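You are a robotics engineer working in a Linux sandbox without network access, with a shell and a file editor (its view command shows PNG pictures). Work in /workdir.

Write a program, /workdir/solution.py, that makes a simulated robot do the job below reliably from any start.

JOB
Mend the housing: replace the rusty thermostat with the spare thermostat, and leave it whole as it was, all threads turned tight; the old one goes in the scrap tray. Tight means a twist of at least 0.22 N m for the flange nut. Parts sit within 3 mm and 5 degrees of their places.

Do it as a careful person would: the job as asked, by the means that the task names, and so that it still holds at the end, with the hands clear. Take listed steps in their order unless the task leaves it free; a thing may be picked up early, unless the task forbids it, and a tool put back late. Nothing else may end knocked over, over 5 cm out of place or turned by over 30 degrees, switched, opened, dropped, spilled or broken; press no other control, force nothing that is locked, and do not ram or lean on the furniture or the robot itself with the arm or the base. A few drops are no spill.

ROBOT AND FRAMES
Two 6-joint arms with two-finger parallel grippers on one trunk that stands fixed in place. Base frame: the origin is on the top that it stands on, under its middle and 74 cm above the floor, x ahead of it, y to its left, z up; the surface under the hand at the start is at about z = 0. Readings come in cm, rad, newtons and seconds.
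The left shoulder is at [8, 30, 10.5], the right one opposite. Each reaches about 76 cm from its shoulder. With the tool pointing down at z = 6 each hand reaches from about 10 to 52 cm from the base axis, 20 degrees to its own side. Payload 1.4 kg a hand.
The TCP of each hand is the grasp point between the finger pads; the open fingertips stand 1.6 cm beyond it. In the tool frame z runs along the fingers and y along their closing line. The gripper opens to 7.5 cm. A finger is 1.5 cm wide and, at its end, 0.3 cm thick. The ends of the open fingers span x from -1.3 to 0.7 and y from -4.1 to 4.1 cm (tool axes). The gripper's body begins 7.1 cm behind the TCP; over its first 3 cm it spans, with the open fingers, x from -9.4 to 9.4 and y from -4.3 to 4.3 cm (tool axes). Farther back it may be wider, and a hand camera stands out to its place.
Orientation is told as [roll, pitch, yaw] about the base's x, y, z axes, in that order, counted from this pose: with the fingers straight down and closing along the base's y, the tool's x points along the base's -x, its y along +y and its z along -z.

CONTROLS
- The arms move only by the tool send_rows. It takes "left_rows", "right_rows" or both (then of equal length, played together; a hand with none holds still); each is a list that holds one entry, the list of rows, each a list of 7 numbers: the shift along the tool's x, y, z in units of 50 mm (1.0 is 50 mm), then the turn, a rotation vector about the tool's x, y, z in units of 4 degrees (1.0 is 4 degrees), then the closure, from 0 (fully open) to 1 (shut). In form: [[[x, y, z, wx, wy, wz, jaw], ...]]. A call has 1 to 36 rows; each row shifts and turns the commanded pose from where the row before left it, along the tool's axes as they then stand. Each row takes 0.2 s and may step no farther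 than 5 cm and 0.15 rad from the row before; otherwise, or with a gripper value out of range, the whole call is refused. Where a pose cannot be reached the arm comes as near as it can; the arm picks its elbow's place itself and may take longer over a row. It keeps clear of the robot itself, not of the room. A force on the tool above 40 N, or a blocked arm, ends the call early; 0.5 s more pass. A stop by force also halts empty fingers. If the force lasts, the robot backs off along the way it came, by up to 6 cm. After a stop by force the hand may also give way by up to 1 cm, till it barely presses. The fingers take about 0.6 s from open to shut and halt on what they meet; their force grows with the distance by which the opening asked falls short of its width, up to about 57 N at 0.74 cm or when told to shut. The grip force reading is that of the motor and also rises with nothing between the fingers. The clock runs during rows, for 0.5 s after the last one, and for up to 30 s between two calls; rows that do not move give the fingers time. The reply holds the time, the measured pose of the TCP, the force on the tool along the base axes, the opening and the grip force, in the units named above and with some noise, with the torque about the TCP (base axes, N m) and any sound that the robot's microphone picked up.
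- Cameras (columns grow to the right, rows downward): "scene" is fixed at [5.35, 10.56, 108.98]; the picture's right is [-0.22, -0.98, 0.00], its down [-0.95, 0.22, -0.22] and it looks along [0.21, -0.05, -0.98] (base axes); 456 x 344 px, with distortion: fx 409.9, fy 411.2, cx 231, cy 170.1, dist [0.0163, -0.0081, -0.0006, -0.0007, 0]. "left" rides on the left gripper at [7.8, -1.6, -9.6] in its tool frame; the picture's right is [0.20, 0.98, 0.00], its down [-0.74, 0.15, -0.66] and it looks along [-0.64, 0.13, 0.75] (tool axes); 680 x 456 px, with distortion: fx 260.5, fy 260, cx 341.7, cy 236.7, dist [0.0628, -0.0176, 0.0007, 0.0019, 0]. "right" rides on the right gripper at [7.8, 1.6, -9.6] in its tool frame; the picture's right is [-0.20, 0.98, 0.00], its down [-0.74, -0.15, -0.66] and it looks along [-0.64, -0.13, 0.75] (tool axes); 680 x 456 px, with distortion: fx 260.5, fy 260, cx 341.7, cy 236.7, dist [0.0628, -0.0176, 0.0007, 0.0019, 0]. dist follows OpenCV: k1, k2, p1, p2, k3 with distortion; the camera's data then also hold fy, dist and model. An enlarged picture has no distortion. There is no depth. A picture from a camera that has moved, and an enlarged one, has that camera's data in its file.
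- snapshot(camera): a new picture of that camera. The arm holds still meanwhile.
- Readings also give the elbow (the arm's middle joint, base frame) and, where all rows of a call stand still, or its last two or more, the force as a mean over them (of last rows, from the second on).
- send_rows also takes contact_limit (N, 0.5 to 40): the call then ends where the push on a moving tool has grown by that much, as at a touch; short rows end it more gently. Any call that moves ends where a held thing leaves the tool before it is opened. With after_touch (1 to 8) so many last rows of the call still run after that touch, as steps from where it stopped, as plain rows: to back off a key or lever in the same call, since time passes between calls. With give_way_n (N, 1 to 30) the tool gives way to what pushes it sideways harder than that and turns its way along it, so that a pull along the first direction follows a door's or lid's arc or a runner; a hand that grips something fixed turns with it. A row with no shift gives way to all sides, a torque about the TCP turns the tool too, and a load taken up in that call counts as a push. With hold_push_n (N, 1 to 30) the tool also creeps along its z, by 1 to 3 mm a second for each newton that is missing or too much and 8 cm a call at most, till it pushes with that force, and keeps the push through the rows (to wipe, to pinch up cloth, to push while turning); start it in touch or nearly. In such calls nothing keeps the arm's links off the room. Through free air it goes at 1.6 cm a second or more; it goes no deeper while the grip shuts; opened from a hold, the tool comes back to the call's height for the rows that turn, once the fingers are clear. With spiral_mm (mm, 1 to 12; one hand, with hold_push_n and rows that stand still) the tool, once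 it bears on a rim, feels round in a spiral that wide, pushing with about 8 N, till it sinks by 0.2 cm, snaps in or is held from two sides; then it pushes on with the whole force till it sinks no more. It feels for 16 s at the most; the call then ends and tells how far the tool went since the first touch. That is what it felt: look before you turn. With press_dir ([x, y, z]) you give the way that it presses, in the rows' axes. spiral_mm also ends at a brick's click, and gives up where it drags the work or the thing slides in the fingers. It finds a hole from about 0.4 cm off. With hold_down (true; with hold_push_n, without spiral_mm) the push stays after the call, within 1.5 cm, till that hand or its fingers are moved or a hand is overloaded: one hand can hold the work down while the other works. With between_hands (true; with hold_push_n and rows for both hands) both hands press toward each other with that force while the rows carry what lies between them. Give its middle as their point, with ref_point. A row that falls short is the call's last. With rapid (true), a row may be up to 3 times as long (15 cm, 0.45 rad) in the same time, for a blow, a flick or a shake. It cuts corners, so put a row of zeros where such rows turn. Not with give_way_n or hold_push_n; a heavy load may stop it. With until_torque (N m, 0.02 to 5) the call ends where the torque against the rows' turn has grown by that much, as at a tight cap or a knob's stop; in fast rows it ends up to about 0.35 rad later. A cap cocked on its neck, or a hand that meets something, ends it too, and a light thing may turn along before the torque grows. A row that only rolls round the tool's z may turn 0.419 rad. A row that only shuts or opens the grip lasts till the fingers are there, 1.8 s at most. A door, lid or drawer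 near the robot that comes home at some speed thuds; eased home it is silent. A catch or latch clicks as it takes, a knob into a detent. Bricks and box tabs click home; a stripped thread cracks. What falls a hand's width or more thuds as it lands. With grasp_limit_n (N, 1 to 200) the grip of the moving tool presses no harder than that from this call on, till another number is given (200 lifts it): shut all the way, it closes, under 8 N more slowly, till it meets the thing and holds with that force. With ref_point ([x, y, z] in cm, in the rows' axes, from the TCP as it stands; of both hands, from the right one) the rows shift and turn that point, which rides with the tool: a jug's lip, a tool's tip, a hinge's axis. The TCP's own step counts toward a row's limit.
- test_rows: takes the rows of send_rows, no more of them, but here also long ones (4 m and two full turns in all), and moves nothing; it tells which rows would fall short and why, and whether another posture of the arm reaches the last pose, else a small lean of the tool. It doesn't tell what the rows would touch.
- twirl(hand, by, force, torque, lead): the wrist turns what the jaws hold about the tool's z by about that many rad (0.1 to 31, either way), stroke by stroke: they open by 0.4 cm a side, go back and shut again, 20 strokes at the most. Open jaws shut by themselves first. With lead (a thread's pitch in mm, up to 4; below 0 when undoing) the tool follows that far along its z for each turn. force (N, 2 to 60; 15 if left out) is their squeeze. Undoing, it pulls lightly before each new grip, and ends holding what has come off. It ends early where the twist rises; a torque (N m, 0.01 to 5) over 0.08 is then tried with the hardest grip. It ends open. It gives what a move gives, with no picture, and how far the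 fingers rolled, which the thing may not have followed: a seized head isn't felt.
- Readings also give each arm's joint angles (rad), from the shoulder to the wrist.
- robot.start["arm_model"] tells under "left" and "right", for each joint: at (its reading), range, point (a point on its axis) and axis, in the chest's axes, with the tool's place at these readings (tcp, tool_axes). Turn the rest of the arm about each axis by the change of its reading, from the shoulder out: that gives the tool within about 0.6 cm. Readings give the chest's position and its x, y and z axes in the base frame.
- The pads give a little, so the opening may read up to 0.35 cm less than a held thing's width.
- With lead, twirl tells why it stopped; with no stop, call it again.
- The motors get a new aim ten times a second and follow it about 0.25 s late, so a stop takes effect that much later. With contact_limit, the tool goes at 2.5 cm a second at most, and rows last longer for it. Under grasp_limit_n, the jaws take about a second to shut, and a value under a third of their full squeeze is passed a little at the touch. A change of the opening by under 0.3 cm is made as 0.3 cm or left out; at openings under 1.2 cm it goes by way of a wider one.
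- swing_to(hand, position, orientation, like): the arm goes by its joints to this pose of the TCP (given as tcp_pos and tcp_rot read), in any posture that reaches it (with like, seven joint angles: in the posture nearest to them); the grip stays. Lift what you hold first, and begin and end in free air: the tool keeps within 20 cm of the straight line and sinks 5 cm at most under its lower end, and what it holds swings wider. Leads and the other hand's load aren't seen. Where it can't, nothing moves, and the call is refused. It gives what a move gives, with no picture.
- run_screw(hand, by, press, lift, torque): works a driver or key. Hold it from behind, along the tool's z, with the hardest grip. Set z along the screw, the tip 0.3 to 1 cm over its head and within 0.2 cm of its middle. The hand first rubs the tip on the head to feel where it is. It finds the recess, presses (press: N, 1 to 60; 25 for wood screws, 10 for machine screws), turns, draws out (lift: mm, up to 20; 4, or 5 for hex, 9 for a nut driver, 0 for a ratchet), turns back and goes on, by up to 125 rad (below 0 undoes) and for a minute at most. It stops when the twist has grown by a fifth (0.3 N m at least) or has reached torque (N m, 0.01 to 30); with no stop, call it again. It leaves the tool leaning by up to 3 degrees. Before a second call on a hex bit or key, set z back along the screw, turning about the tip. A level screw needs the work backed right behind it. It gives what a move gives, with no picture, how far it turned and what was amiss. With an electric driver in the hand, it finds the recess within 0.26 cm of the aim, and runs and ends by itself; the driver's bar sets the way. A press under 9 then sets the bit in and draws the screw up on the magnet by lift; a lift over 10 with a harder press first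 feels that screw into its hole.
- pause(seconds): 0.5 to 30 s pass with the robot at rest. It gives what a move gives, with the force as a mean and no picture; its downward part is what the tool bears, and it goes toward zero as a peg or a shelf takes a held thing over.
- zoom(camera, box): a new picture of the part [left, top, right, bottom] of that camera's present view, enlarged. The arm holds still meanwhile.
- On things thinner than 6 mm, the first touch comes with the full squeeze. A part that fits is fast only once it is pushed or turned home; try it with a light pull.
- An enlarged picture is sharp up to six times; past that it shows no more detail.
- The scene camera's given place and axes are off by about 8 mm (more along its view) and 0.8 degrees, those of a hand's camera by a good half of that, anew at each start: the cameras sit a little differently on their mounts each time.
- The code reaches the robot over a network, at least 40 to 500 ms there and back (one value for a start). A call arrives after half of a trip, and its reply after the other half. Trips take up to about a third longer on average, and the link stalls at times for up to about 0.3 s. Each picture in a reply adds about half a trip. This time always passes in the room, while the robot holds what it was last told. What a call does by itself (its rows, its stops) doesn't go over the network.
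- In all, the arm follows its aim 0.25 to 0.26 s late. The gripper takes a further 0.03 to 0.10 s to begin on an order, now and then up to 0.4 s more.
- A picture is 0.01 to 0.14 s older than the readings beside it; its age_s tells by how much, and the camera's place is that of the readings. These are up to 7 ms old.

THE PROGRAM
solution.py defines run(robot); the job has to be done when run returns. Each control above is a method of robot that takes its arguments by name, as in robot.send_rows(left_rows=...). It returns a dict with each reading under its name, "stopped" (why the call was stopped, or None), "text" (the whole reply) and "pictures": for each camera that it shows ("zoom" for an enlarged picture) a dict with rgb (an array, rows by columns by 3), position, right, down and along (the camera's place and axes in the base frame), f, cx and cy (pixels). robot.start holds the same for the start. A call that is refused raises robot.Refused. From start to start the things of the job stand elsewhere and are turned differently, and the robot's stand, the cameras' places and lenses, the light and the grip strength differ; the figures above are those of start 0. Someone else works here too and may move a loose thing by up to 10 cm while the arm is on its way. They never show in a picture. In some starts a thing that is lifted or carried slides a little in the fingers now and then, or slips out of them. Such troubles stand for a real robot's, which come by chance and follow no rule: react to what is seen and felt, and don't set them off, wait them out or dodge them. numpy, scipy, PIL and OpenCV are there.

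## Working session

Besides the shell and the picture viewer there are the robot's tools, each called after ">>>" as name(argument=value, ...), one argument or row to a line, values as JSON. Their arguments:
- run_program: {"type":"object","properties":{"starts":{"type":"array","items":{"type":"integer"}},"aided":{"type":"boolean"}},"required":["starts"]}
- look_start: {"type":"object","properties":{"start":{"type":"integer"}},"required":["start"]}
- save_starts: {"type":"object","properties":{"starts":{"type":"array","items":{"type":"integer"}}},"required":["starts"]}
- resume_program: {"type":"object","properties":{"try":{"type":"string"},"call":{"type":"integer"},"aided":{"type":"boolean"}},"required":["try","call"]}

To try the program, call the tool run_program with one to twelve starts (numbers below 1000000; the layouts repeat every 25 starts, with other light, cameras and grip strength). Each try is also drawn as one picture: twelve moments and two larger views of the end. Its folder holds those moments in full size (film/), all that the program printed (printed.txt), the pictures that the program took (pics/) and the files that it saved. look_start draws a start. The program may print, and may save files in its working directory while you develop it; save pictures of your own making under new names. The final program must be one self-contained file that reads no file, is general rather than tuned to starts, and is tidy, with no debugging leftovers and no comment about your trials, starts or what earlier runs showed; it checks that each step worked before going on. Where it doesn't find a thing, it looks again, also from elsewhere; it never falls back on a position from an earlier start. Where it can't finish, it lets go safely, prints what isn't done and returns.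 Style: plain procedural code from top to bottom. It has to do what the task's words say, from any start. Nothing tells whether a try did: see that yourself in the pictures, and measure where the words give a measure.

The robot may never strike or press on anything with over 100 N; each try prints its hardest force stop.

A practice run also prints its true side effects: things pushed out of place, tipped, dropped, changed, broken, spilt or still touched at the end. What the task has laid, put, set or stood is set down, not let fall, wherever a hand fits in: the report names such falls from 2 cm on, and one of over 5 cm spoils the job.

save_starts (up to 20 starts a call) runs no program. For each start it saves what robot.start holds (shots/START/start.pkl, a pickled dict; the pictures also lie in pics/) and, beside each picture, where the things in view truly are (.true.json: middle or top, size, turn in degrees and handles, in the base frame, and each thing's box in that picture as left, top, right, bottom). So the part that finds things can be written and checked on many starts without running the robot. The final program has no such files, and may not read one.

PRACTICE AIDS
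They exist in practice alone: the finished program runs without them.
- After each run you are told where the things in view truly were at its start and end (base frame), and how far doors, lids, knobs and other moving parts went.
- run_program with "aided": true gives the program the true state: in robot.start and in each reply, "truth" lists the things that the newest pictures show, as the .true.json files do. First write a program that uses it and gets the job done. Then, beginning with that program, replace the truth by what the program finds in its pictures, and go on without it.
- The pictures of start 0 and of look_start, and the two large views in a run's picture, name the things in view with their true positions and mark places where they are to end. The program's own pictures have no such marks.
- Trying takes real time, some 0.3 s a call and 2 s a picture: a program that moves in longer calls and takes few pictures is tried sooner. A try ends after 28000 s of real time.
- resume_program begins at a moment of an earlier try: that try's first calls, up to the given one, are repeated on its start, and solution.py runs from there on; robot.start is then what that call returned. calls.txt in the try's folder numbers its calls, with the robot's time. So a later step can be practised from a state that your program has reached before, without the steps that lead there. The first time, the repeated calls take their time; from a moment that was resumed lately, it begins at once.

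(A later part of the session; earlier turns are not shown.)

```bash
cd /workdir && cat src/c_fit.py src/d_arm.py
```

```text
# ---------------------------------------------------------------- fitting models to pictures

def camera_pose(picture):
    return frame(picture['position'], np.c_[picture['right'], picture['down'], picture['along']])


def project(view, points):
    return points[..., :2] / points[..., 2:] * view['f'] + [view['cx'], view['cy']]


def sample(image, pixels):
    shape = pixels.shape[:-1]
    flat = pixels.reshape(len(pixels), -1, 2).astype('f4')
    values = cv2.remap(image, flat, None, cv2.INTER_LINEAR, borderMode=cv2.BORDER_REPLICATE)
    return values.reshape(shape + image.shape[2:])


def edge_maps(view):
    """Colour gradients and, for eight edge directions, the nearest edge pixel."""
    if 'gradient' not in view:
        image = cv2.GaussianBlur(np.sqrt(view['rgb'].astype('f4') / 255), (0, 0), 1.)
        gx, gy = cv2.Sobel(image, -1, 1, 0) / 8, cv2.Sobel(image, -1, 0, 1) / 8
        floor = max(.006, 3.2 * float(np.median(np.abs(gx).max(2))))
        edges = cv2.Canny((gx * 1e4).astype('i2'), (gy * 1e4).astype('i2'), floor * 1e4, floor * 1.6e4,
                          L2gradient=True) > 0
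        angle = np.degrees(np.arctan2(2 * (gx * gy).sum(2), (gx * gx - gy * gy).sum(2))) / 2
        nearest = np.full((8, *edges.shape, 2), -1e3, 'f4')
        for k in range(8):
            chosen = edges & (np.abs(wrap(angle - 22.5 * k, 180)) < 19)
            if chosen.any():
                labels = cv2.distanceTransformWithLabels((~chosen).astype('u1'), cv2.DIST_L2, 3,
                                                         labelType=cv2.DIST_LABEL_PIXEL)[1]
                nearest[k] = np.argwhere(chosen)[:, ::-1][labels - 1]
        view.update(gradient=np.dstack([gx, gy]), nearest=nearest, floor=floor)
    return view


def outline(view, parts, others=(), gap=5.):
    """Points on the visible edges of the parts, and the edges' directions, in the camera's frame.

    parts and others are lists of (model, pose in the camera's frame); others only hide.
    """
    rows = [np.zeros((0, 8))]
    for i, (model, pose) in enumerate(parts):
        eye = np.r_[inv(pose)[:3, 3], 1]
        for j, body in enumerate(model):
            if body['show'] == 'none':
                continue
            front = body['faces'] @ eye > 0
            ends = apply(pose, body['points'])[body['edges']]
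            ends = ends[((front[:, 0] != front[:, 1]) | front[:, 0] & body['sharp']) & (ends[..., 2] > 1).all(1)]
            if len(ends):
                length = norm(np.diff(project(view, ends), axis=1)[:, 0], axis=1)
                total = np.cumsum(length)
                at = np.arange(gap / 2, total[-1], gap)
                k = np.searchsorted(total, at)
                along = ends[k, 1] - ends[k, 0]
                share = .03 + .94 * (total[k] - at) / length[k]
                rows.append(np.c_[ends[k, 0] + along * share[:, None], along, np.tile([i, j], (len(k), 1))])
    rows = np.vstack(rows)
    pixels = project(view, rows[:, :3])
    rows = rows[(pixels > 4).all(1) & (pixels < np.array(view['rgb'].shape[1::-1]) - 5).all(1)]
    for i, (model, pose) in enumerate([*parts, *others]):
        eye = inv(pose)[:3, 3]
        for j, body in enumerate(model):
            if body['planes'] is None:
                continue
            rays = rows[:, :3] @ pose[:3, :3]
            hidden = entry(body, eye, rays, -.004) < 1
            own = rows[:, 6] == i
            close = np.flatnonzero(own & ~hidden & (norm(eye + rays - body['middle'], axis=1) < body['radius']))
            hidden[close] = (np.c_[eye + rays[close], np.ones(len(close))] @ body['planes'].T).max(1) < .004
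            rows = rows[~hidden | own & (rows[:, 7] == j)]
    return rows[:, :3], rows[:, 3:6]


def edge_normals(view, points, directions):
    along = project(view, points + 1e-3 * directions) - project(view, points)
    return np.c_[-along[:, 1], along[:, 0]] / (norm(along, axis=1)[:, None] + 1e-12)


def edge_offsets(view, pixels, normals, reach):
    """How far along each normal the picture's edge lies, and how clear it is (0 to 1)."""
    steps = np.arange(-reach - .5, reach + .6, .5)
    tangents = np.c_[normals[:, 1], -normals[:, 0]]
    line = pixels[:, None] + normals[:, None] * steps[None, :, None]
    slope = np.mean([np.concatenate([sample(view['gradient'][..., c:c + 3], line + k * tangents[:, None])
                                     for c in (0, 3)], 2) for k in (-1.5, 0, 1.5)], 0)
    across, along = (norm(slope[..., :3] * d[:, None, :1] + slope[..., 3:] * d[:, None, 1:], axis=2)
                     for d in (normals, tangents))
    middle = across[:, 1:-1]
    peak = (middle >= across[:, :-2]) & (middle > across[:, 2:]) & (middle > 2 * along[:, 1:-1])
    merit = (peak & (middle > view['floor'])) * np.minimum(middle, .05) ** .7
    merit = merit * np.exp(-1.6 * (steps[1:-1] / reach) ** 2)
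    i, k = np.arange(len(pixels)), merit.argmax(1) + 1
    bend = np.minimum(across[i, k - 1] - 2 * across[i, k] + across[i, k + 1], -1e-9)
    offsets = steps[k] + np.clip(.25 * (across[i, k - 1] - across[i, k + 1]) / bend, -.5, .5)
    return offsets, (merit.max(1) > 0) * np.minimum(across[i, k] / .025, 1)


def edge_samples(shots, pose, count):
    """For each shot: its view, the camera from the group's frame, and edge points and normals."""
    found = []
    for view, camera, parts, others in shots:
        seen = inv(camera) @ pose
        points, directions = outline(edge_maps(view), [(m, seen @ p) for m, p in parts],
                                     [(m, inv(camera) @ p) for m, p in others], 4.)
        keep = np.linspace(0, len(points) - 1, min(len(points), count // len(shots))).astype(int)
        if len(keep):
            found.append((view, seen, apply(inv(seen), points[keep]),
                          edge_normals(view, points[keep], directions[keep])))
    return found


def pixel_slopes(view, seen, moved, normals):
    """Pixels of group points, and how they shift along the normals with the group's twist."""
    points = apply(seen, moved)
    points[..., 2] = np.maximum(points[..., 2], 1)
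    depth = points[..., 2:]
    away = -(normals * points[..., :2]).sum(-1, keepdims=True) / depth
    slope = np.concatenate([np.broadcast_to(normals, moved[..., :2].shape), away], -1) * view['f'] / depth
    slope = slope @ seen[:3, :3]
    return project(view, points), np.concatenate([slope, np.cross(moved, slope)], -1)


def search(shots, pose, sigma, starts):
    """Slide many random guesses onto the nearest edges; return the best few distinct twists."""
    samples = edge_samples(shots, pose, 260)
    count = sum(len(points) for _, _, points, _ in samples)
    if count < 12:
        return [np.zeros(6)]
    x = np.random.default_rng(0).normal(size=(starts, 6)) * sigma * np.linspace(0, 1.5, starts)[:, None] ** .5
    span = np.sqrt(np.mean(np.concatenate([
        ((pixel_slopes(view, seen, points, normals)[1] * sigma) ** 2).sum(1)
        for view, seen, points, normals in samples])))
    for reach in np.geomspace(np.clip(span / 2, 3, 25), 1.5, 14):
        turns = Rotation.from_rotvec(x[:, 3:]).as_matrix()
        matrix, vector, merit = np.diag(sigma ** -2.)[None], -x / sigma ** 2, 0
        for view, seen, points, normals in samples:
            pixels, slopes = pixel_slopes(view, seen, points @ turns.transpose(0, 2, 1) + x[:, None, :3], normals)
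            at = np.clip(pixels.round().astype(int), 0, np.array(view['rgb'].shape[1::-1]) - 1)
            bins = np.round(np.degrees(np.arctan2(normals[:, 1], normals[:, 0])) / 22.5).astype(int) % 8
            miss = view['nearest'][bins[None], at[..., 1], at[..., 0]] - pixels
            weight = 1 / (1 + (miss ** 2).sum(2) / reach ** 2 / 2) ** 2
            weighted = slopes.transpose(0, 2, 1) * (weight * 150 / count / reach ** 2)[:, None]
            matrix = matrix + weighted @ slopes
            vector = vector + (weighted @ (miss * normals).sum(2)[..., None])[..., 0]
            merit = merit + weight.sum(1) / count
        x = x + np.linalg.solve(matrix, vector[..., None])[..., 0]
    order = np.argsort(-merit + .003 * ((x / sigma) ** 2).sum(1))
    best = [order[0]]
    for k in order[1:]:
        if len(best) < 3 and merit[k] > .85 * merit[best[0]] and norm((x[best] - x[k]) / sigma, axis=1).min() > .5:
            best.append(k)
    return x[best]


def refine(shots, pose, sigma, x):
    """Fit to a fraction of a pixel; return the twist and the share of the edges that match."""
    match = 0.
    for reach in (4., 2.5, 2.):
        samples = edge_samples(shots, pose @ twist(x), 1200)
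        if sum(len(points) for _, _, points, _ in samples) < 12:
            return x, 0.
        slopes, offsets, clear = [], [], []
        for view, seen, points, normals in samples:
            pixels, slope = pixel_slopes(view, seen, points, normals)
            offset, weight = edge_offsets(view, pixels, normals, reach)
            slopes.append(slope), offsets.append(offset), clear.append(weight)
        slopes, offsets, clear = map(np.concatenate, (slopes, offsets, clear))
        step = np.zeros(6)
        for _ in range(4):
            miss = offsets - slopes @ step
            weighted = slopes.T * (clear / (1 + (3 * miss / reach) ** 2) * .3)
            step = np.linalg.solve(weighted @ slopes + np.diag(sigma ** -2.), weighted @ offsets - x / sigma ** 2)
        x = untwist(twist(x) @ twist(step))
        match = float(np.mean((clear > 0) * (.5 + .5 * clear) * np.exp(-(miss / 1.3) ** 2)))
    return x, match


def fit(shots, pose, sigma, starts=60):
    """Fit the pose of a rigid group of parts, and tell how well it matches (0 to 1).

    Each shot is (view, camera pose, parts, others): the parts' poses are in the group's frame,
    all other poses in one common frame. sigma is the doubt about the pose in its own axes.
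    """
    results = [refine(shots, pose, sigma, x) for x in search(shots, pose, sigma, starts)]
    x, match = max(results, key=lambda r: r[1] - .002 * ((r[0] / sigma) ** 2).sum())
    return pose @ twist(x), match


# ---------------------------------------------------------------- the arms and their errors

JOINTS = [0, 1, 3, 4, 5, 6]
FULL_WIDTH = 7.5
PLAY = np.radians(.14)      # slack of the shoulder's upright joint, to either side
LAG = np.radians([.22, .2, .18, .18, .15, .18])     # how far friction and slack hold each joint back
# Doubt about the terms of a hand's error: joint offsets, slack, tool, base, and what comes and goes.
PASSING_DOUBT = np.radians([.08, .04, .05, .15, .1, .07])
ERROR_DOUBT = np.r_[np.radians([.8, 1, 1, 1.7, 1.7, 3.2, .05]), spread(.15, .15, .15, .3, .3, .3),
                    spread(.8, .8, .3, .5, .5, 1.5), PASSING_DOUBT]

link = {}       # the robot
hands = {}      # name: what is known of that hand
things = {}     # name: model, pose, and what carries it


class Trouble(Exception):
    """A step could not be done."""


def shoulder(hand):
    return apply(hand['chest'], hand['points'][0])


def forward(hand, q):
    """The tool's pose at these joint angles, and its Jacobian."""
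    pose, points, axes = hand['chest'], [], []
    for axis, point, angle in zip(hand['axes'], hand['points'], q - hand['zero']):
        points.append(apply(pose, point))
        axes.append(pose[:3, :3] @ axis)
        turn = cv2.Rodrigues(axis * angle)[0]
        pose = pose @ frame(point - turn @ point, turn)
    pose = pose @ hand['tool']
    return pose, np.vstack([np.cross(axes, pose[:3, 3] - points).T, np.transpose(axes)])


def gap_between(pose, target):
    """The shift and turn from one pose to another, along the base's axes."""
    return np.r_[target[:3, 3] - pose[:3, 3], cv2.Rodrigues(target[:3, :3] @ pose[:3, :3].T)[0][:, 0]]


def shifted(pose, gap):
    return frame(pose[:3, 3] + gap[:3], cv2.Rodrigues(gap[3:])[0] @ pose[:3, :3])


def joints_for(hand, target, q=None):
    """Joint angles for this pose of the tool, whether or not they lie within the joints' ranges."""
    if q is None:
        azimuth = heading(target[:3, 3] - shoulder(hand))
        swing, roll = np.radians([azimuth, wrap(heading(-target[:3, 0]) - azimuth)]) * np.sign(hand['axes'][[0, 5], 2])
        q = np.r_[swing, 0, 1.7, 1.3, 1.57, roll]
    scale = np.array([1, 1, 1, 20, 20, 20])
    for _ in range(25):
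        pose, jacobian = forward(hand, q)
        gap, jacobian = gap_between(pose, target) * scale, jacobian * scale[:, None]
        if norm(gap) < .003:
            return q
        step = np.linalg.solve(jacobian.T @ jacobian + .1 * np.eye(6), jacobian.T @ gap)
        q = q + step * min(1, .4 / np.abs(step).max())
    return np.full(6, 9.)


def joint_margin(hand, q):
    return float(np.degrees(np.minimum(q - hand['ranges'][:, 0], hand['ranges'][:, 1] - q).min()))


def error_terms(hand, q, slack=0.):
    """How each term of the error model shifts and turns the tool."""
    pose, jacobian = forward(hand, q)
    base = np.eye(6)
    base[:3, 3:] = np.cross(np.eye(3), pose[:3, 3] - shoulder(hand)).T
    return np.hstack([jacobian, jacobian[:, :1] * slack, np.kron(np.eye(2), pose[:3, :3]), base, jacobian])


def reading_for(hand, target):
    """The reading at which the tool truly has this pose, and the joint angles there."""
    read, q = shifted(target, gap_between(hand['pose'], hand['read'])), None
    for _ in range(2):
        q = joints_for(hand, read, q)
        error = error_terms(hand, q) @ hand['error']
        read = frame(target[:3, 3] - error[:3], cv2.Rodrigues(-error[3:])[0] @ target[:3, :3])
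    return read, q


def set_reading(hand, read):
    """Take in the tool's read pose and work out its true one."""
    q = joints_for(hand, read, hand['q'])
    hand['slack'] = float(np.clip(hand['slack'] + (q[0] - hand['q'][0]) / PLAY, -1, 1))
    hand['travel'] += norm(q - hand['q'])
    hand.update(read=read, q=q, pose=shifted(read, error_terms(hand, q, hand['slack']) @ hand['error']))


def age_error(hand):
    """Forget the passing part of the error, the more the farther the arm has moved."""
    keep = np.r_[np.ones(len(ERROR_DOUBT) - 6), np.full(6, .9 * np.exp(-hand['travel'] / .5))]
    hand['error'] = hand['error'] * keep
    hand['doubt'] = hand['doubt'] * np.outer(keep, keep) + np.diag((1 - keep ** 2) * ERROR_DOUBT ** 2)
    hand['travel'] = 0.
    set_reading(hand, hand['read'])


def learn_error(hand, true):
    """Update the error model with a measured pose of the tool (a Kalman step)."""
    terms = error_terms(hand, hand['q'], hand['slack'])
    gain = hand['doubt'] @ terms.T @ inv(terms @ hand['doubt'] @ terms.T
                                         + np.diag(spread(.01, .01, .01, .07, .07, .07) ** 2))
    hand['error'] = hand['error'] + gain @ (gap_between(hand['read'], true) - terms @ hand['error'])
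    hand['doubt'] = hand['doubt'] - gain @ terms @ hand['doubt']
    set_reading(hand, hand['read'])


def pose_doubt(hand):
    """Standard deviations of the tool's true pose, along its own axes."""
    terms = np.kron(np.eye(2), hand['pose'][:3, :3].T) @ error_terms(hand, hand['q'])
    return np.sqrt(np.diag(terms @ hand['doubt'] @ terms.T))


def read_pose(reply, name):
    return frame(reply[name + '_tcp_pos'], Rotation.from_euler('xyz', reply[name + '_tcp_rot']).as_matrix() @ TOOL_DOWN)


def new_hand(name, start):
    model, lens = start['arm_model'][name], start['pictures'][name]
    axes = np.array(model['axis'])[JOINTS]
    mount = inv(read_pose(start, name)) @ camera_pose(lens)
    error = np.zeros(len(ERROR_DOUBT))
    error[6] = -PLAY
    return dict(name=name, chest=frame(start['chest position'], np.transpose(start['chest axes'])),
                axes=axes / norm(axes, axis=1)[:, None], points=np.array(model['point'])[JOINTS],
                zero=np.array(model['at'])[JOINTS], ranges=np.array(model['range'])[JOINTS],
                tool=frame(model['tcp'], Rotation.from_matrix(np.transpose(model['tool_axes'])).as_matrix()),
                q=np.array(model['at'])[JOINTS], error=error, doubt=np.diag(ERROR_DOUBT ** 2), slack=0., travel=0.,
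                lens=lens, given_mount=mount, mount=mount, jaw=0., aim=read_pose(start, name),
                drag=np.zeros(6), sag=np.zeros(6))


def take_in(reply):
    for name, hand in hands.items():
        set_reading(hand, read_pose(reply, name))
        hand.update(width=reply[name + '_width'], force=np.array(reply[name + '_contact_force']),
                    torque=np.array(reply[name + '_torque']))
    return reply


def pose_of(name):
    """The pose of a hand or a thing; what is held or stacked moves with its carrier."""
    if name is None:
        return EYE
    return hands[name]['pose'] if name in hands else pose_of(things[name]['on']) @ things[name]['pose']


def put(name, pose, on=None):
    """Note a thing's pose in the base frame, and what carries it."""
    things[name].update(pose=inv(pose_of(on)) @ pose, on=on)


def tool_pose(place, yaw, tilt=0., toward=0.):
    """The tool pointing down, its camera opposite the heading yaw, leaning by tilt toward a heading."""
    lean = cv2.Rodrigues(np.cross(level(toward), UP) * np.radians(tilt))[0]
    return frame(place, lean @ frame(yaw=yaw)[:3, :3] @ TOOL_DOWN)


def raised(pose, height):
    return frame((0, 0, height)) @ pose


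def miss(pose, target):
    """How far apart two poses of the tool are; a degree counts as 0.6 mm."""
    gap = gap_between(pose, target)
    return norm(gap[:3]) + 3.5 * norm(gap[3:])


# ---------------------------------------------------------------- moving

def send(hand, rows, **options):
    """Play rows and keep track of the commanded pose; tell whether they all ran."""
    for first in range(0, len(rows), 36):
        chunk = np.array(rows[first:first + 36], float)
        reply = take_in(link['robot'].send_rows(**{hand['name'] + '_rows': [chunk.tolist()]}, **options))
        hand['jaw'] = chunk[-1, 6]
        for row in chunk:
            hand['aim'] = hand['aim'] @ twist(np.r_[row[:3] * 5, np.radians(row[3:6] * 4)])
        if reply['stopped']:
            hand['aim'] = hand['read']
            return False
    return True


def rows_between(pose, target, jaw):
    """Rows that lead straight from one commanded pose to another."""
    shift, rotation = np.split(untwist(inv(pose) @ target), 2)
    count = int(max(1, np.ceil(norm(shift) / 3), np.ceil(norm(rotation) / .147)))
    return [[*(cv2.Rodrigues(-rotation * k / count)[0] @ shift / count / 5), *np.degrees(rotation / count) / 4, jaw]
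            for k in range(count)]


def jaw_rows(width):
    return [[0, 0, 0, 0, 0, 0, 1 - width / FULL_WIDTH]]


def set_jaws(hand, width, force=200):
    return send(hand, jaw_rows(width) * 2, grasp_limit_n=force)


def true_joints(hand):
    return hand['q'] + np.r_[hand['error'][6] * hand['slack'], np.zeros(5)]


def aim_for(hand, pose, before):
    """What to command for a true pose, aiming off for friction and sag, and the joint angles there."""
    read, q = reading_for(hand, pose)
    hand['drag'] = np.where(np.abs(q - before) > 7e-4, np.sign(q - before) * LAG, hand['drag'])
    return shifted(read, forward(hand, q)[1] @ (hand['drag'] + hand['sag'])), q


def follow(hand, path, width=None, **options):
    """Go through these true poses; first set the jaws, if a width is given."""
    rows = [] if width is None else jaw_rows(width)
    jaw, aim, q = rows[0][6] if rows else hand['jaw'], hand['aim'], true_joints(hand)
    for pose in path:
        ahead, q = aim_for(hand, pose, q)
        rows += rows_between(aim, ahead, jaw)
        aim = ahead
    return send(hand, rows, **options)


def step_to(hand, pose):
    """Go to a near pose by the joints. Rows add up small errors in the commanded pose; this clears them."""
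    aim, q = aim_for(hand, pose, true_joints(hand))
    if joint_margin(hand, joints_for(hand, aim, q)) > 1:
        try:
            reply = take_in(link['robot'].swing_to(
                hand=hand['name'], position=aim[:3, 3].tolist(), like=np.insert(q, 2, 0).tolist(),
                orientation=Rotation.from_matrix(aim[:3, :3] @ TOOL_DOWN).as_euler('xyz').tolist()))
            hand['aim'] = hand['read'] if reply['stopped'] else aim
            return not reply['stopped']
        except link['robot'].Refused:
            pass
    return follow(hand, line(hand['pose'], pose, 1.))


def note_sag(hand, target, share=1.):
    """In free air, what the joints fall short by is added to their aims, up to a bound."""
    short = reading_for(hand, target)[1] - true_joints(hand)
    hand['sag'] = np.clip(hand['sag'] + share * np.clip(short, -.012, .012), -.025, .025)


def line(pose, target, step):
    gap = gap_between(pose, target)
    count = int(max(1, np.ceil(norm(gap[:3]) / step), np.ceil(norm(gap[3:]) / .13)))
    return [shifted(pose, gap * k / count) for k in range(1, count + 1)]


def trim(hand, target, within):
    """Correct the hand's pose in free air until it is within so much of the target."""
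    for _ in range(6):
        if miss(hand['pose'], target) < within:
            break
        note_sag(hand, target, .7)
        if not step_to(hand, target):
            break
    return miss(hand['pose'], target) < 2 * within


def move(hand, target, within=.3, step=1.):
    """Go straight to a nearby pose."""
    return follow(hand, line(hand['pose'], target, step)) and trim(hand, target, within)


# ---------------------------------------------------------------- finding a way

POST = lathe([(3.5, z) for z in range(0, 60, 2)], sides=12)
BODY = [solid(block(-9.4, 9.4, -4.3, 4.3, -11.5, -7.1), 'dark'), solid(block(-9.4, 2, -7.5, 7.5, -20, -8.5), 'dark')]


def reach_to_spare(hand, pose):
    """How many degrees the joints have left at this pose; below zero it is out of reach."""
    return joint_margin(hand, reading_for(hand, pose)[1])


def load_of(hand):
    return next((name for name, thing in things.items() if thing['on'] == hand['name']), None)


def obstacles(*skip):
    """Points on all that stands in the hands' way."""
    return np.vstack([POST] + [apply(pose_of(name), thing['points']) for name, thing in things.items()
                               if thing['pose'] is not None and thing['on'] not in hands and name not in skip])


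def hand_solids(width, load=None, held=None):
    """The solids of a gripper and of what it holds, in the tool's frame."""
    return BODY + finger_model(width) + ([solid(apply(held, things[load]['points']), '')] if load else [])


def room(solids, pose, points):
    """The gap between these solids at this pose and the nearest of the points."""
    local = apply(inv(pose), points)
    gap = 6.
    for body in solids:
        near = local[norm(local - body['middle'], axis=1) < body['radius'] + gap]
        if len(near):
            gap = min(gap, (near @ body['planes'][:, :3].T + body['planes'][:, 3]).max(1).min())
    return gap


def aloft(hand, pose, height):
    """The pose raised to a height, leaning outward as far as the wrist needs; None if out of reach."""
    place = np.r_[pose[:2, 3], max(height, pose[2, 3])]
    outward = np.cross(level(heading(place - shoulder(hand))), UP)
    for tilt in np.radians(np.arange(0, 50, 4)):
        leaning = frame(place, cv2.Rodrigues(outward * tilt)[0] @ pose[:3, :3])
        if reach_to_spare(hand, leaning) > 1:
            return leaning


def route(hand, target, height):
    """Up, across at this height and down again, in short steps of the joints."""
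    poses = [aloft(hand, hand['pose'], z) for z in np.arange(height, hand['pose'][2, 3], -3)[::-1]]
    poses += [aloft(hand, target, z) for z in np.arange(height, target[2, 3], -3)]
    if any(pose is None for pose in poses):
        return None
    corners = [true_joints(hand)] + [reading_for(hand, pose)[1] for pose in poses + [target]]
    path = []
    for a, b in zip(corners, corners[1:]):
        gap = gap_between(forward(hand, a)[0], forward(hand, b)[0])
        count = int(max(1, np.ceil(norm(gap[:3]) / 2.4), np.ceil(max(norm(gap[3:]), np.abs(b - a).max()) / .125)))
        for q in np.linspace(a, b, count + 1)[1:]:
            path.append(shifted(forward(hand, q)[0], error_terms(hand, q) @ hand['error']))
    return path[:-1] + [target]


def travel(hand, target, within=.3):
    """Go to a pose by the lowest way that keeps clear of everything."""
    load = load_of(hand)
    solids, points = hand_solids(hand['width'], load, load and things[load]['pose']), obstacles()
    corners = np.vstack([body['points'] for body in solids])
    best, way = -np.inf, None
    for height in range(0, 28, 2):
        path = route(hand, target, height)
        if path is None:
            continue
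        poses = [hand['pose']] + [step for a, b in zip([hand['pose']] + path, path) for step in line(a, b, 1.3)]
        gaps = np.array([[room(solids, pose, points), apply(pose, corners)[:, 2].min() - CLUTTER_HEIGHT]
                         for pose in poses])
        places = np.array([pose[:2, 3] for pose in poses])
        wanted = np.min([np.full(gaps.shape, 1.5)] + [gaps[k] - .3 + norm(places - places[k], axis=1)[:, None] * [.3, 1.5]
                                                      for k in (0, -1)], 0)
        if (gaps - wanted).min() > best:
            best, way = (gaps - wanted).min(), path
        if best > 0:
            break
    if best < -1:
        raise Trouble(f"the {hand['name']} hand has no clear way")
    return follow(hand, way) and step_to(hand, target) and trim(hand, target, within)
```

```bash
cd /workdir && cat src/e_see.py src/f_carry.py src/g_nut.py
```

```text
# ---------------------------------------------------------------- looking

def enlarge(hand, box):
    view = link['robot'].zoom(camera=hand['name'], box=[float(b) for b in box])['pictures']['zoom']
    set_reading(hand, camera_pose(view) @ inv(hand['given_mount']))
    return view


def look(hand, centre, radius):
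    """An enlarged picture of what lies within radius of this point."""
    lens = hand['lens']
    size = np.array(lens['rgb'].shape[1::-1])
    point = apply(inv(hand['pose'] @ hand['mount']), centre)
    half = np.minimum(lens['f'] * radius / max(point[2], 3) * size / size[1], size / 2)
    middle = np.clip(project(lens, point), half, size - half)
    return enlarge(hand, [*(middle - half), *(middle + half)])


def gripper(hand):
    return [(PALM, hand['pose']), (finger_model(hand['width']), hand['pose'])]


def shot(hand, view, names, origin, base=EYE):
    """What fit needs of one picture: these things as a group with that origin, in the frame base."""
    others = [(things[n]['model'], pose_of(n)) for n in things if n not in names and things[n]['pose'] is not None]
    for each in hands.values():
        others += gripper(each)
    return (view, inv(base) @ hand['pose'] @ hand['mount'],
            [(things[n]['model'], inv(origin) @ pose_of(n)) for n in names], [(m, inv(base) @ p) for m, p in others])


def calibrate_camera(hand):
    """Find where the camera truly sits from the outlines of the fingers."""
    pivot, shots = frame(hand['given_mount'][:3, 3]), []
    for width, box in ((FULL_WIDTH, (130, 150, 570, 445)), (4.1, (240, 150, 440, 284)), (1.5, (240, 150, 440, 284))):
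        set_jaws(hand, width)
        shots.append((enlarge(hand, box), hand['given_mount'], [(finger_model(hand['width']), inv(pivot))], [(PALM, EYE)]))
    pose, match = fit(shots, pivot, spread(.35, .35, .35, .3, .3, .3))
    hand['mount'] = pivot @ inv(pose) @ hand['given_mount']
    return match


def stack():
    """The housing and the parts on it that can't turn."""
    return ['housing'] + [n for n in ('gasket', 'elbow') if things[n]['on'] == 'housing']


def in_view(hand, point):
    seen = apply(inv(hand['pose'] @ hand['mount']), point)
    size = np.array(hand['lens']['rgb'].shape[1::-1])
    return seen[2] > 3 and (np.abs(project(hand['lens'], seen) / size - .5) < .47).all()


def locate_hand(hand):
    """Measure the hand's true pose against the housing; tell whether that worked."""
    centre = apply(pose_of('housing'), (0, 0, 4))
    if not in_view(hand, centre):
        return False
    view = look(hand, centre, 10)
    age_error(hand)
    sigma = np.maximum(1.5 * pose_doubt(hand), spread(.15, .15, .15, .5, .5, .5))
    pose, match = fit([shot(hand, view, stack(), hand['pose'], hand['pose'])], EYE, sigma,
                      100 if sigma[:3].max() > .3 else 25)
    if match > .5:
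        learn_error(hand, hand['pose'] @ inv(pose))
    return match > .5


def measure(hand, name, sigma, axes=None):
    """Measure a thing where it is thought to be; tell whether it is there.

    sigma is the doubt about its pose, along its own axes or the given ones.
    """
    thing = things[name]
    view = look(hand, apply(pose_of(name), thing['middle']), thing['radius'] + 1 + 2 * sigma[:2].max())
    before = pose_of(name)
    origin = frame(apply(before, thing['middle']), before[:3, :3] if axes is None else axes)
    found, match = fit([shot(hand, view, [name], origin)], origin, sigma)
    if match < .5:
        return False
    pose = found @ inv(origin) @ before
    turn = yaw_of(inv(before) @ pose)
    put(name, pose @ frame(yaw=wrap(turn, thing['period']) - turn), thing['on'])
    return True


# ---------------------------------------------------------------- picking and placing

def pinch(x, z, yaw=0., lean=0.):
    """A grip whose fingertips reach down to the height z at x; it leans about its closing line."""
    tips = tool_pose((x, 0, z + .7 * abs(np.sin(np.radians(lean)))), yaw, lean, yaw)
    return tips @ frame((0, 0, -TIP))


def pinches(x, z, yaws, leans=(0, 10, -10, 20, -20, 30, -30), cost=0.):
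    return [(cost + abs(lean) * .8, pinch(x, z, yaw, lean)) for yaw in yaws for lean in leans]


def add_thing(name, model, pose=None, on=None, period=360, **handling):
    """handling: its grips, its width in the jaws, their opening and force, and how far it must rise to be free."""
    points = surface_points(model)
    middle = (points.max(0) + points.min(0)) / 2
    things[name] = dict(model=model, pose=pose, on=on, period=period, points=points, middle=middle,
                        radius=norm(points - middle, axis=1).max(), top=points[:, 2].max(), **handling)


def workable(hand, name, pose, grip, rise):
    """Whether the hand can take or leave a thing at this pose with this grip."""
    if min(reach_to_spare(hand, raised(pose @ grip, z)) for z in (rise + .3, 0)) < 2:
        return False
    points = obstacles(name)
    if norm(pose[:2, 3] - pose_of('housing')[:2, 3]) < 6:
        return room(BODY, pose @ grip, points) > 1
    return room(hand_solids(things[name]['opening']), pose @ grip, points) > 1.5


def rise_at(name, pose):
    on_housing = norm(pose[:2, 3] - pose_of('housing')[:2, 3]) < 6
    return things[name]['rise'] if on_housing else 1.


def plan_carry(name, start, goals, choices=None):
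    """The easiest hand, grip and goal to carry a thing; goals are (cost, pose). None if there is none."""
    choices = choices or [(hand, cost, grip) for hand in hands.values() for cost, grip in things[name]['grips']
                          if workable(hand, name, start, grip, rise_at(name, start))]
    options = [(cost + extra + norm(start[:2, 3] - shoulder(hand)[:2]) / 2, i, k)
               for i, (hand, cost, _) in enumerate(choices) for k, (extra, goal) in enumerate(goals)
               if norm(goal[:2, 3] - shoulder(hand)[:2]) < 58]
    for _, i, k in sorted(options):
        (hand, _, grip), goal = choices[i], goals[k][1]
        if workable(hand, name, goal, grip, rise_at(name, goal)):
            return hand, grip, goal


def bench_places(name, start):
    """Free places on the bench for a thing, near ones first."""
    thing, places = things[name], []
    points = obstacles(name)[:, :2]
    for x in range(16, 39, 2):
        for y in range(-48, 49, 2):
            gap = norm(points - (x, y), axis=1).min() - thing['radius']
            if gap > 3.5 and bench_is_free((x, y), thing['radius'] + 2):
                places.append((norm(start[:2, 3] - (x, y)) + max(0, 6 - gap), frame((x, y, 0), yaw=yaw_of(start))))
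    return sorted(places, key=lambda place: place[0])


def holds(hand, name):
    """Check the grip, and measure how the thing lies in the fingers."""
    if abs(hand['width'] - things[name]['width']) > .4:
        return False
    return measure(hand, name, spread(.3, .05, .3, 1.5, 6, 2), hand['pose'][:3, :3])


def sight(hand, name):
    """Measure a thing that lies within sight of the hand."""
    locate_hand(hand)
    on_housing = things[name]['on'] == 'housing'
    return measure(hand, name, spread(.1, .1, .05, .5, .5, 4) if on_housing else spread(.5, .5, .3, .7, .7, 6))


def pick(hand, name, grip):
    """Take a thing and lift it free; tell whether the hand has it."""
    thing = things[name]
    over = 2.2 if thing['on'] == 'housing' else thing['top'] + 1.2 + TIP - grip[2, 3]
    set_jaws(hand, thing['opening'])
    travel(hand, aloft(hand, pose_of(name) @ grip, (pose_of(name) @ grip)[2, 3] + over))
    if not sight(hand, name):
        return False
    move(hand, raised(pose_of(name) @ grip, min(over, 2.2)), .15)
    if move(hand, pose_of(name) @ grip, .15, .6) and sight(hand, name) and move(hand, pose_of(name) @ grip, .1):
        pose = pose_of(name)
        set_jaws(hand, 0, thing['force'])
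        put(name, pose, hand['name'])
        move(hand, raised(hand['pose'], rise_at(name, pose)), .3, .4)
        if holds(hand, name):
            return True
    return False


def carried_to(name, pose):
    """The pose of the hand that brings its load to this pose."""
    return pose @ inv(things[name]['pose'])


def press_down(hand, target, depth=.7):
    """Aim below a pose until something bears the hand, then ease off; give the height at which it stopped."""
    for extra in np.arange(depth, depth + 1.1, .5):
        follow(hand, line(hand['pose'], raised(target, -extra), .2))
        if hand['pose'][2, 3] - target[2, 3] + extra > .4:
            break
    height = hand['pose'][2, 3] - target[2, 3]
    follow(hand, [raised(hand['pose'], -.05)])
    return height


def let_go(hand, name, on=None):
    put(name, pose_of(name), on)
    set_jaws(hand, things[name]['opening'])


def withdraw(hand, height):
    """Lift the open hand straight up."""
    target = aloft(hand, hand['pose'], hand['pose'][2, 3] + height)
    follow(hand, line(hand['pose'], target, .8))


def set_down(hand, name, goal):
    """Stand the held thing on the bench, its rest or the tray; tell whether it is there."""
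    travel(hand, carried_to(name, raised(goal, 1.)))
    locate_hand(hand)
    if not holds(hand, name):
        return False
    move(hand, carried_to(name, raised(goal, .5)), .2)
    print('press', press_down(hand, carried_to(name, goal)))
    let_go(hand, name)
    withdraw(hand, 2.2)
    return sight(hand, name)


# ---------------------------------------------------------------- the nuts

NUT_OPEN = 2.           # the jaws' opening between two strokes
PITCH = .125
NUT_FREE = STUD_TOP - .27       # an undone nut rests on the stud's tip at this height
NUT_GRIP = frame((.2, 0, .27 + TIP), TOOL_DOWN)


def stud(side, height, yaw=0.):
    """The pose of a nut on one of the studs; yaw is counted in the base frame."""
    return frame(apply(pose_of('housing'), (0, side * STUD_Y, height)), yaw=yaw)


def choose_strokes(side):
    """The hand, and the sixth of a turn through which it has most room to work this nut."""
    solids, points, options = hand_solids(NUT_OPEN), obstacles('nut +', 'nut -'), []
    points = points[(points[:, 2] > NUT_SEAT + .2) & (norm(points[:, :2] - stud(side, 0)[:2, 3], axis=1) > .6)]
    outward = yaw_of(pose_of('housing')) + 90 * side
    for hand in hands.values():
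        for first in outward + np.arange(-94, 35, 2):
            spare = min(reach_to_spare(hand, stud(side, z, yaw) @ NUT_GRIP)
                        for z in (NUT_SEAT, STUD_TOP + .8) for yaw in (first, first + 60))
            if spare > 1:
                gaps = [room(solids, stud(side, NUT_SEAT, yaw) @ NUT_GRIP, points) for yaw in first + np.arange(0, 61, 10)]
                options.append((np.minimum(gaps, .6).mean() + .05 * min(spare, 3) - abs(first + 30 - outward) / 1000,
                                hand['name'], first))
    if not options:
        raise Trouble('neither hand reaches a nut')
    return hands[max(options)[1]], max(options)[2]


def swing(hand, side, height, yaw, width=None, step=7.6):
    """Turn the hand about the stud to this yaw, after setting the jaws."""
    now = yaw + wrap(heading(-hand['pose'][:3, 0]) - yaw)
    yaws = np.linspace(now, yaw, max(1, int(round(abs(yaw - now) / step))) + 1)[1:]
    return follow(hand, [stud(side, height, each) @ NUT_GRIP for each in yaws], width)


def view_nut(hand, name, first, height):
    """Measure the hand and the nut, from the end of the stroke where the pipe doesn't hide it."""
    side = things[name]['side']
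    swing(hand, side, height, first + 60 * (side < 0), NUT_OPEN)
    locate_hand(hand)
    return measure(hand, name, spread(.05, .05, .1, 1, 1, 15))


def reach_nut(hand, name, first):
    """Bring the open fingers down round a nut that is on its stud."""
    side = things[name]['side']
    over = stud(side, STUD_TOP + .6, first + 30 - 15 * side) @ NUT_GRIP
    set_jaws(hand, NUT_OPEN)
    travel(hand, over)
    locate_hand(hand)
    trim(hand, over, .1)
    move(hand, raised(over, pose_of(name)[2, 3] - STUD_TOP - .6), .1, .5)


def stroke(hand, name, first, way):
    """Grip the nut by its flats and turn it to the end of the stroke; way is 1 to undo it, -1 to do it up."""
    side, height, end = things[name]['side'], pose_of(name)[2, 3], first + 30 + 30 * way
    begin = end - way * ((way * (end - yaw_of(pose_of(name))) - 3) % 60 + 3)
    swing(hand, side, height, begin, NUT_OPEN)
    grip = stud(side, height, begin) @ NUT_GRIP
    note_sag(hand, grip, .3)
    trim(hand, grip, .2)
    done = swing(hand, side, height, end, 0)
    turned = wrap(heading(-hand['pose'][:3, 0]) - begin)
    put(name, stud(side, min(height + PITCH * turned / 360, NUT_FREE), begin + turned), 'housing')
    return done


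def undo_nut(name):
    """Unscrew a nut and lift it off its stud; give the hand that holds it."""
    side = things[name]['side']
    hand, first = choose_strokes(side)
    reach_nut(hand, name, first)
    for count in range(90):
        if count % 6 == 0 or count == 1:
            view_nut(hand, name, first, pose_of(name)[2, 3])
            show(hand, 'view ' + rel(pose_of(name)))
        stroke(hand, name, first, 1)
        show(hand, 'turn %d' % count)
        if pose_of(name)[2, 3] > NUT_FREE - .04:
            pose, gripping = pose_of(name), hand['pose']
            follow(hand, line(gripping, raised(gripping, .8), .2))
            show(hand, 'lift')
            if hand['pose'][2, 3] - gripping[2, 3] > .4:
                put(name, hand['pose'] @ inv(gripping) @ pose, hand['name'])
                return hand
            follow(hand, [gripping])
    raise Trouble('a nut does not come off')
```

```bash
cd /workdir && cat x4.py; echo ------; cat x5.py; echo ------; cat tools/dev.py; echo -----; cat tools/fake.py; echo ----; cat tools/load.py; echo; cat t14.py
```

```text
def bench_is_free(xy, r):
    for t in link['truth']:
        if t['name'] in ('scrap tray','bench spanner','spanner rest','thermostat holder','leaflet','gasket rest'):
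            d=np.abs(apply(inv(frame(t['centre'],yaw=t['yaw'])),(*xy,0))[:2])-np.array(t['size'][:2])/2
            if norm(np.maximum(d,0))<r:return False
    return True
def make_things():
    add_thing('housing',HOUSING)
    add_thing('gasket',GASKET,frame((0,0,DECK_Z)),'housing',180,grips=pinches(4.5,-.25,[0])+pinches(-4.7,-.25,[0],cost=5),width=2.15,opening=3.4,force=12,rise=2.8)
    add_thing('elbow',ELBOW,frame((0,0,6.9)),'housing',grips=pinches(0,1.15,[0]),width=5.35,opening=6.4,force=50,rise=2.5)
    for n,side in(('nut +',1),('nut -',-1)):
        add_thing(n,NUT,stud0(side),'housing',60,grips=[(0,frame(yaw=y)@NUT_GRIP) for y in range(0,360,60)],width=1.25,opening=2.8,force=40,rise=1.,side=side)
    add_thing('spare',THERMOSTAT,period=180,grips=pinches(0,3.9,[0,180]),width=1.,opening=2.4,force=30,rise=4.)
def stud0(side):return frame((0,side*STUD_Y,NUT_SEAT))
def home(hand):
    s=np.sign(shoulder(hand)[1]);return tool_pose(shoulder(hand)*[1,1,0]+22*level(20*s)+16.5*UP,20*s)
def park(hand,name):
    held=inv(things[name]['pose']);here=pose_of(name)
    goals=[(c+abs(d)/10,g@frame(yaw=d)) for c,g in bench_places(name,here) for d in ((0,-60,60) if 'nut' in name else (0,))]
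    goal=plan_carry(name,here,goals,[(hand,0,held)])[2];print('park',name,goal[:3,3],yaw_of(goal))
    print('down',set_down(hand,name,goal),pose_of(name)[:3,3],yaw_of(pose_of(name)))
def run(robot):
    begin(robot);link['truth']=robot.start['truth']
    T={t['name']:t for t in robot.start['truth']}
    make_things();H=frame(np.array(T['green gasket']['centre'])*[1,1,0]);put('housing',H)
    t=T['spare thermostat'];put('spare',frame(np.array(t['centre'])*[1,1,0],yaw=t['yaw']))
    for h in hands.values():
        travel(h,home(h));print('cal',calibrate_camera(h));set_jaws(h,7.5)
    for h in hands.values():
        B=shoulder(h)*[1,1,0];az=heading(H[:3,3]-B)
        travel(h,aloft(h,tool_pose(H[:3,3]-15*level(az),az),18));print('loc',locate_hand(h));show(h)
        travel(h,home(h))
    for name in('nut -','nut +'):
        h=undo_nut(name);print('holds',holds(h,name),things[name]['pose'][:3,3]);checkpoint(name[-1]);print('CALL',name,_N)
        park(h,name);travel(h,home(h))
    checkpoint('nuts');print('CALL',_N)
    h,grip,goal=plan_carry('elbow',pose_of('elbow'),bench_places('elbow',pose_of('elbow')))
    print('pick',h['name'],pick(h,'elbow',grip),things['elbow']['pose']);show(h)
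    print('down',set_down(h,'elbow',goal),pose_of('elbow')[:3,3],yaw_of(pose_of('elbow')))
    checkpoint('elbow');print('CALL',_N)
    h=hands['right'];set_jaws(h,7.5)
    for y,dx in((0,0),(60,0),(-40,0),(0,4)):
        travel(h,aloft(h,tool_pose(H[:3,3]+dx*level(y),y),12.5));locate_hand(h);look(h,H[:3,3]+7*UP,6)
    checkpoint('end');print('CALL',_N)
------
def home(hand):
    s=np.sign(shoulder(hand)[1]);return tool_pose(shoulder(hand)*[1,1,0]+22*level(20*s)+16.5*UP,20*s)
def run(robot):
    begin(robot);_pk.dump(robot.start['truth'],open('truth.pkl','wb'))
    for h in hands.values():
        travel(h,home(h),1);print('cal',calibrate_camera(h));set_jaws(h,7.5)
    for h in hands.values():
        s=-np.sign(shoulder(h)[1])
        for az,yaw in((40,45),(60,90),(25,-10),(-30,70)):
            travel(h,aloft(h,tool_pose(shoulder(h)*[1,1,0]+22*level(az*s),yaw*s),18),1);enlarge(h,(0,0,680,456))
        travel(h,home(h),1)
------


# ================= development only =================
import pickle as _pk, time as _tm
np.set_printoptions(precision=2, suppress=True, linewidth=170)
say = print
def print(*a, **k):
    with open('log.txt', 'a') as f: say(*a, file=f, **k)
_fit, _enlarge = fit, enlarge
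_N = dict(fit=0, pic=0, call=0)
_take_in = take_in
def take_in(r):
    _N['call'] += 1; _N['t'] = r['t']
    if r['stopped'] or 'out of reach' in r['text']: print('STOP', _N, r['stopped'], [l for l in r['text'].split('\n') if 'reach' in l])
    return _take_in(r)
_measure, _locate = measure, locate_hand
def measure(hand, name, sigma, axes=None):
    b = pose_of(name); ok = _measure(hand, name, sigma, axes); g = gap_between(b, pose_of(name))
    print('  meas', name, ok, 'f%d m%.2f' % (_N['fit'], _M[0]), g[:3], np.degrees(g[3:]).round(1)); return ok
def locate_hand(hand):
    b = hand['pose']; n = _N['fit']; ok = _locate(hand); g = gap_between(b, hand['pose'])
    if n != _N['fit']: print('  loc', hand['name'], ok, 'f%d m%.2f' % (_N['fit'], _M[0]), g[:3], np.degrees(g[3:]).round(1))
    return ok
_M = [0]
def enlarge(hand, box):
    view = _enlarge(hand, box); _N['pic'] += 1; _N['call'] += 1; view['id'] = _N['pic']
    _pk.dump(dict(view={k: v for k, v in view.items() if k != 'rgb'}, png=cv2.imencode('.png', view['rgb'])[1], hand=hand['name'],
                  hands={n: {k: v for k, v in h.items() if k != 'lens'} for n, h in hands.items()},
                  things={n: {k: v for k, v in t.items() if k in ('pose', 'on')} for n, t in things.items()}), open('p%03d.pkl' % _N['pic'], 'wb'))
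    return view
def fit(shots, pose, sigma, starts=60):
    out, match = _fit(shots, pose, sigma, starts); _N['fit'] += 1; _M[0] = match
    for k, (view, camera, parts, others) in enumerate(shots):
        im = (255 * (view['rgb'] / 255.) ** .75).astype('u1')
        P, _ = outline(view, [(m, inv(camera) @ out @ p) for m, p in parts], [(m, inv(camera) @ p) for m, p in others], 6)
        for u, v in project(view, P): cv2.circle(im, (int(u * 16), int(v * 16)), 12, (255, 0, 0), -1, cv2.LINE_AA, 4)
        cv2.putText(im, 'f%d p%s m%.2f' % (_N['fit'], view.get('id'), match), (4, 34), 0, .7, (255, 255, 0), 2)
        cv2.imwrite('f%03d%s.jpg' % (_N['fit'], 'abcdefgh'[k] if k else ''), im[..., ::-1], [1, 88])
    return out, match
def rel(pose, base=None):
    p = inv(pose_of('housing') if base is None else base) @ pose
    return '%s yaw %.1f tilt %.1f' % (p[:3, 3], yaw_of(p), tilt_of(p))
def show(hand, tag=''):
    p = hand['pose'] @ frame(axes=TOOL_DOWN)
    print(tag, rel(p), 'F', hand['force'], 'T', hand['torque'], 'w', hand['width'], 'fit', _N['fit'], 'pic', _N['pic'])
def begin(robot):
    link['robot'] = robot
    for n in ('left', 'right'): hands[n] = new_hand(n, robot.start)
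    _take_in(robot.start)
def checkpoint(tag):
    _pk.dump(dict(hands=hands, things={n: {k: v for k, v in t.items() if k in ('pose', 'on')} for n, t in things.items()}), open('state_%s.pkl' % tag, 'wb'))
def restore(path):
    d = _pk.load(open(path, 'rb'))
    for n, h in d['hands'].items(): hands[n] = dict(h)
    for n, t in d['things'].items(): things[n].update(t)
-----
"""A kinematic stand-in for the robot, to catch slips in the code before a real try."""
import pickle,json,glob,sys,os,numpy as np
from scipy.spatial.transform import Rotation as Rot
D=np.diag([-1.,1,-1])
class Fake:
    Refused=ValueError
    def __init__(s,n):
        s.start=pickle.load(open('/workdir/shots/%d/start.pkl'%n,'rb'));T={}
        for f in glob.glob('/workdir/shots/%d/pics/*.true.json'%n):
            for t in json.load(open(f))['things']:T[t['name']]=t
        s.start['truth']=list(T.values());s.P={};s.M={};s.w={'left':7.5,'right':7.5};s.t=0;s.held=lambda h:0
        for h in s.w:
            P=np.eye(4);P[:3,3]=s.start[h+'_tcp_pos'];P[:3,:3]=Rot.from_euler('xyz',s.start[h+'_tcp_rot']).as_matrix()@D;s.P[h]=P
            c=s.start['pictures'][h];C=np.eye(4);C[:3,:]=np.c_[c['right'],c['down'],c['along'],c['position']];s.M[h]=np.linalg.inv(P)@C
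    def send_rows(s,**k):
        for h in s.w:
            for r in k.get(h+'_rows',[[]])[0]:
                r=np.array(r);assert np.linalg.norm(r[:3])<=1 and np.radians(np.linalg.norm(r[3:6])*4)<=.15 and 0<=r[6]<=1
                T=np.eye(4);T[:3,3]=r[:3]*5;T[:3,:3]=Rot.from_rotvec(np.radians(r[3:6]*4)).as_matrix();s.P[h]=s.P[h]@T;s.w[h]=7.5*(1-r[6]);s.t+=.2
        s.t+=.8;o=dict(t=round(s.t,1),stopped=None,text='')
        for h in s.w:o.update({h+'_tcp_pos':s.P[h][:3,3],h+'_tcp_rot':Rot.from_matrix(s.P[h][:3,:3]@D).as_euler('xyz'),h+'_width':s.w[h],h+'_contact_force':[0,0,0],h+'_torque':[0,0,0]})
        return o
    def swing_to(s,hand,position,orientation,like=None):
        P=np.eye(4);P[:3,3]=position;P[:3,:3]=Rot.from_euler('xyz',orientation).as_matrix()@D;s.P[hand]=P
        return s.send_rows()
    def zoom(s,camera,box):
        c=dict(s.start['pictures'][camera])
        if camera!='scene':C=s.P[camera]@s.M[camera];c.update(right=C[:3,0],down=C[:3,1],along=C[:3,2],position=C[:3,3])
        return dict(pictures=dict(zoom=c))
if __name__=='__main__':
    os.makedirs('/tmp/fake',exist_ok=True);os.chdir('/tmp/fake')
    G={};exec(compile(open('/workdir/solution.py').read(),'solution.py','exec'),G)
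    G['fit']=lambda shots,pose,sigma,starts=60:(pose,.8)
    G['holds']=lambda h,n:True
    G['run'](Fake(int(sys.argv[1])))
----
import glob,pickle
for f in sorted(glob.glob('/workdir/src/[a-y]_*.py')):exec(compile(open(f).read(),f,'exec'))
exec(open('/workdir/tools/dbg.py').read())

exec(open('tools/load.py').read());exec(open('tools/pfit.py').read())
def th(p):
    z=p['z1']
    return [solid(lathe([(p['rb'],p['zb']),(p['rb'],p['zb']+.15)]),'steel','outline'),solid(lathe([(p['rs'],0),(p['rs'],z)]),'steel','none'),
      solid(lathe([(p['R'],z-p['t']),(p['R'],z)]),'steel','outline'),circle(p['r1'],z),
      solid(lathe([(p['r1']-.03,z),(p['r2'],z+p['h2'])]),'brass','none'),circle(p['r2']+.01,z+p['h2']),
      solid(np.vstack([block(-p['a'],p['a'],-p['w'],p['w'],z+p['h3'],z+p['h3']+.01),block(-p['b'],p['b'],-p['w'],p['w'],z+p['h4']-.01,z+p['h4'])]),'steel'),
      solid(lathe([(p['rp'],z+p['h4']),(p['rp'],z+p['h4']+.1)],sides=16),'brass','outline')]
par=dict(rb=1.5,zb=0.1,rs=1.3,R=2.7,t=.15,z1=3.0,r1=1.7,r2=1.5,h2=.3,a=2.05,b=.88,w=.5,h3=.1,h4=1.9,rp=.3)
views=[V('019_start24',k) for k in(10,12,14,15,16,18,20,21)]
for v in views:
    p0=frame((20.8,-12.2,0),yaw=144);v['pose'],m=fit([(v['view'],v['cam'],[(th(par),EYE)],v['others'])],p0,spread(.3,.3,.05,.3,.3,3));print(m,v['pose'][:3,3],yaw_of(v['pose']))
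for i in range(2):pfit(views,th,par,[k for k in par if k not in('rs','R','z1','t')],(6,5,4,3,2,2),spread(.2,.2,.15,.3,.3,2))
for v in views:print((v['pose']@twist(v['x']))[:3,3])
pshow(views[:1]+views[2:4]+views[5:],th(par))
par['zb']=.6;par['rb']=1.55;pfit(views[5:],th,par,['zb','rb'],(6,5,4,3,2,2),spread(.2,.2,.15,.3,.3,2))
allv=[(views[6],th(par))]
def rest(p):return [solid(block(-p['a'],p['a'],*sorted((s*p['y0'],s*p['y1'])),0,p['h']),'wood') for s in(1,-1)]+[solid(block(-p['w'],p['w'],-p['y0'],p['y0'],0,p['hb']),'wood')]
def tray(p):
    def ring(a,b,r,z):return np.array([(sx*(a-r)+r*np.cos(t),sy*(b-r)+r*np.sin(t),z) for q,(sx,sy) in enumerate(((1,1),(-1,1),(-1,-1),(1,-1))) for t in np.radians(q*90+np.linspace(0,90,4))])
    return [solid(np.vstack([ring(p['a']-p['d'],p['b']-p['d'],p['r'],0),ring(p['a'],p['b'],p['r'],p['h'])]),'red','outline')]
def holder(p):return [solid(lathe([(p['R'],0),(p['R'],p['t'])]),'dark','outline'),solid(lathe([(p['r'],0),(p['r'],p['h'])]),'dark'),circle(p['ri'],p['h'])]
for build,p,ks,p0,free in((rest,dict(a=2.5,y0=2.4,y1=3.4,h=1.2,w=.7,hb=.3),(22,23,25,27),frame((26,-41,0)),['y0','w','hb','h']),
   (tray,dict(a=6.5,b=5.,d=.1,r=.6,h=2.15),(29,30,31),frame((25.3,16.2,0),yaw=-85),['a','b','d']),
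   (holder,dict(R=3.4,t=.3,r=2.15,h=3.3,ri=1.8),(33,35),frame((29,-3,0)),['t','r','ri'])):
    vs=[V('019_start24',k) for k in ks]
    for v in vs:v['pose'],m=fit([(v['view'],v['cam'],[(build(p),EYE)],v['others'])],p0,spread(.4,.4,.15,.3,.3,2));print(m,v['pose'][:3,3],yaw_of(v['pose']))
    pfit(vs,build,p,free,(7,6,5,4,3,2,2),spread(.3,.3,.2,.3,.3,2));allv+=[(vs[0],build(p)),(vs[-1],build(p))][:1+(build!=holder)]
vs=[V('015_start0',k) for k in(61,63,65,67)]+[V('015_start22',k) for k in(61,63)]
def gas(p):return flange(.3,'green')+[solid(block(-p['t'],p['t'],-p['w'],p['w'],0,.3),'green'),circle(p['r'],.3)]+[circle(p['h'],.3,0,s*STUD_Y,16) for s in(1,-1)]
p=dict(t=5.4,w=1.09,r=2.15,h=.48)
for v in vs:
    H=v['d']['things']['housing']['pose'];G=H@frame((0,0,DECK_Z))
    f,m=fit([(v['view'],v['cam'],[(HOUSING,EYE)],v['others']+[(GASKET,G)])],H,spread(.1,.1,.1,.3,.3,.3));v['cam']=H@inv(f)@v['cam'];v['others'].append((HOUSING,H));v['H']=H
    v['pose'],m2=fit([(v['view'],v['cam'],[(gas(p),EYE)],v['others'])],G,spread(.1,.1,.05,.3,.3,2));print(m,m2,(inv(H)@v['pose'])[:3,3],yaw_of(v['pose']))
pfit(vs,gas,p,list(p),(6,5,4,3,2,2),spread(.1,.1,.1,.3,.3,2));allv+=[(vs[0],gas(p)),(vs[3],gas(p))]
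for v in vs:
    w=dict(v,x=np.zeros(6));w['pose'],m=fit([(v['view'],v['cam'],[(th(par)[3:],EYE)],v['others'][:2])],v['H']@frame((0,0,3.55),yaw=90),spread(.1,.1,.2,.3,.3,2));print('rusty',m,(inv(v['H'])@w['pose'])[:3,3],yaw_of(w['pose']))
w['others']=w['others'][:2];allv.append((w,th(par)[3:]))
mont([draw(v['view'],[(model,inv(v['cam'])@v['pose']@twist(v['x']))],[(m,inv(v['cam'])@p) for m,p in v['others']],gap=6) for v,model in allv],3,size=(510,342))
```

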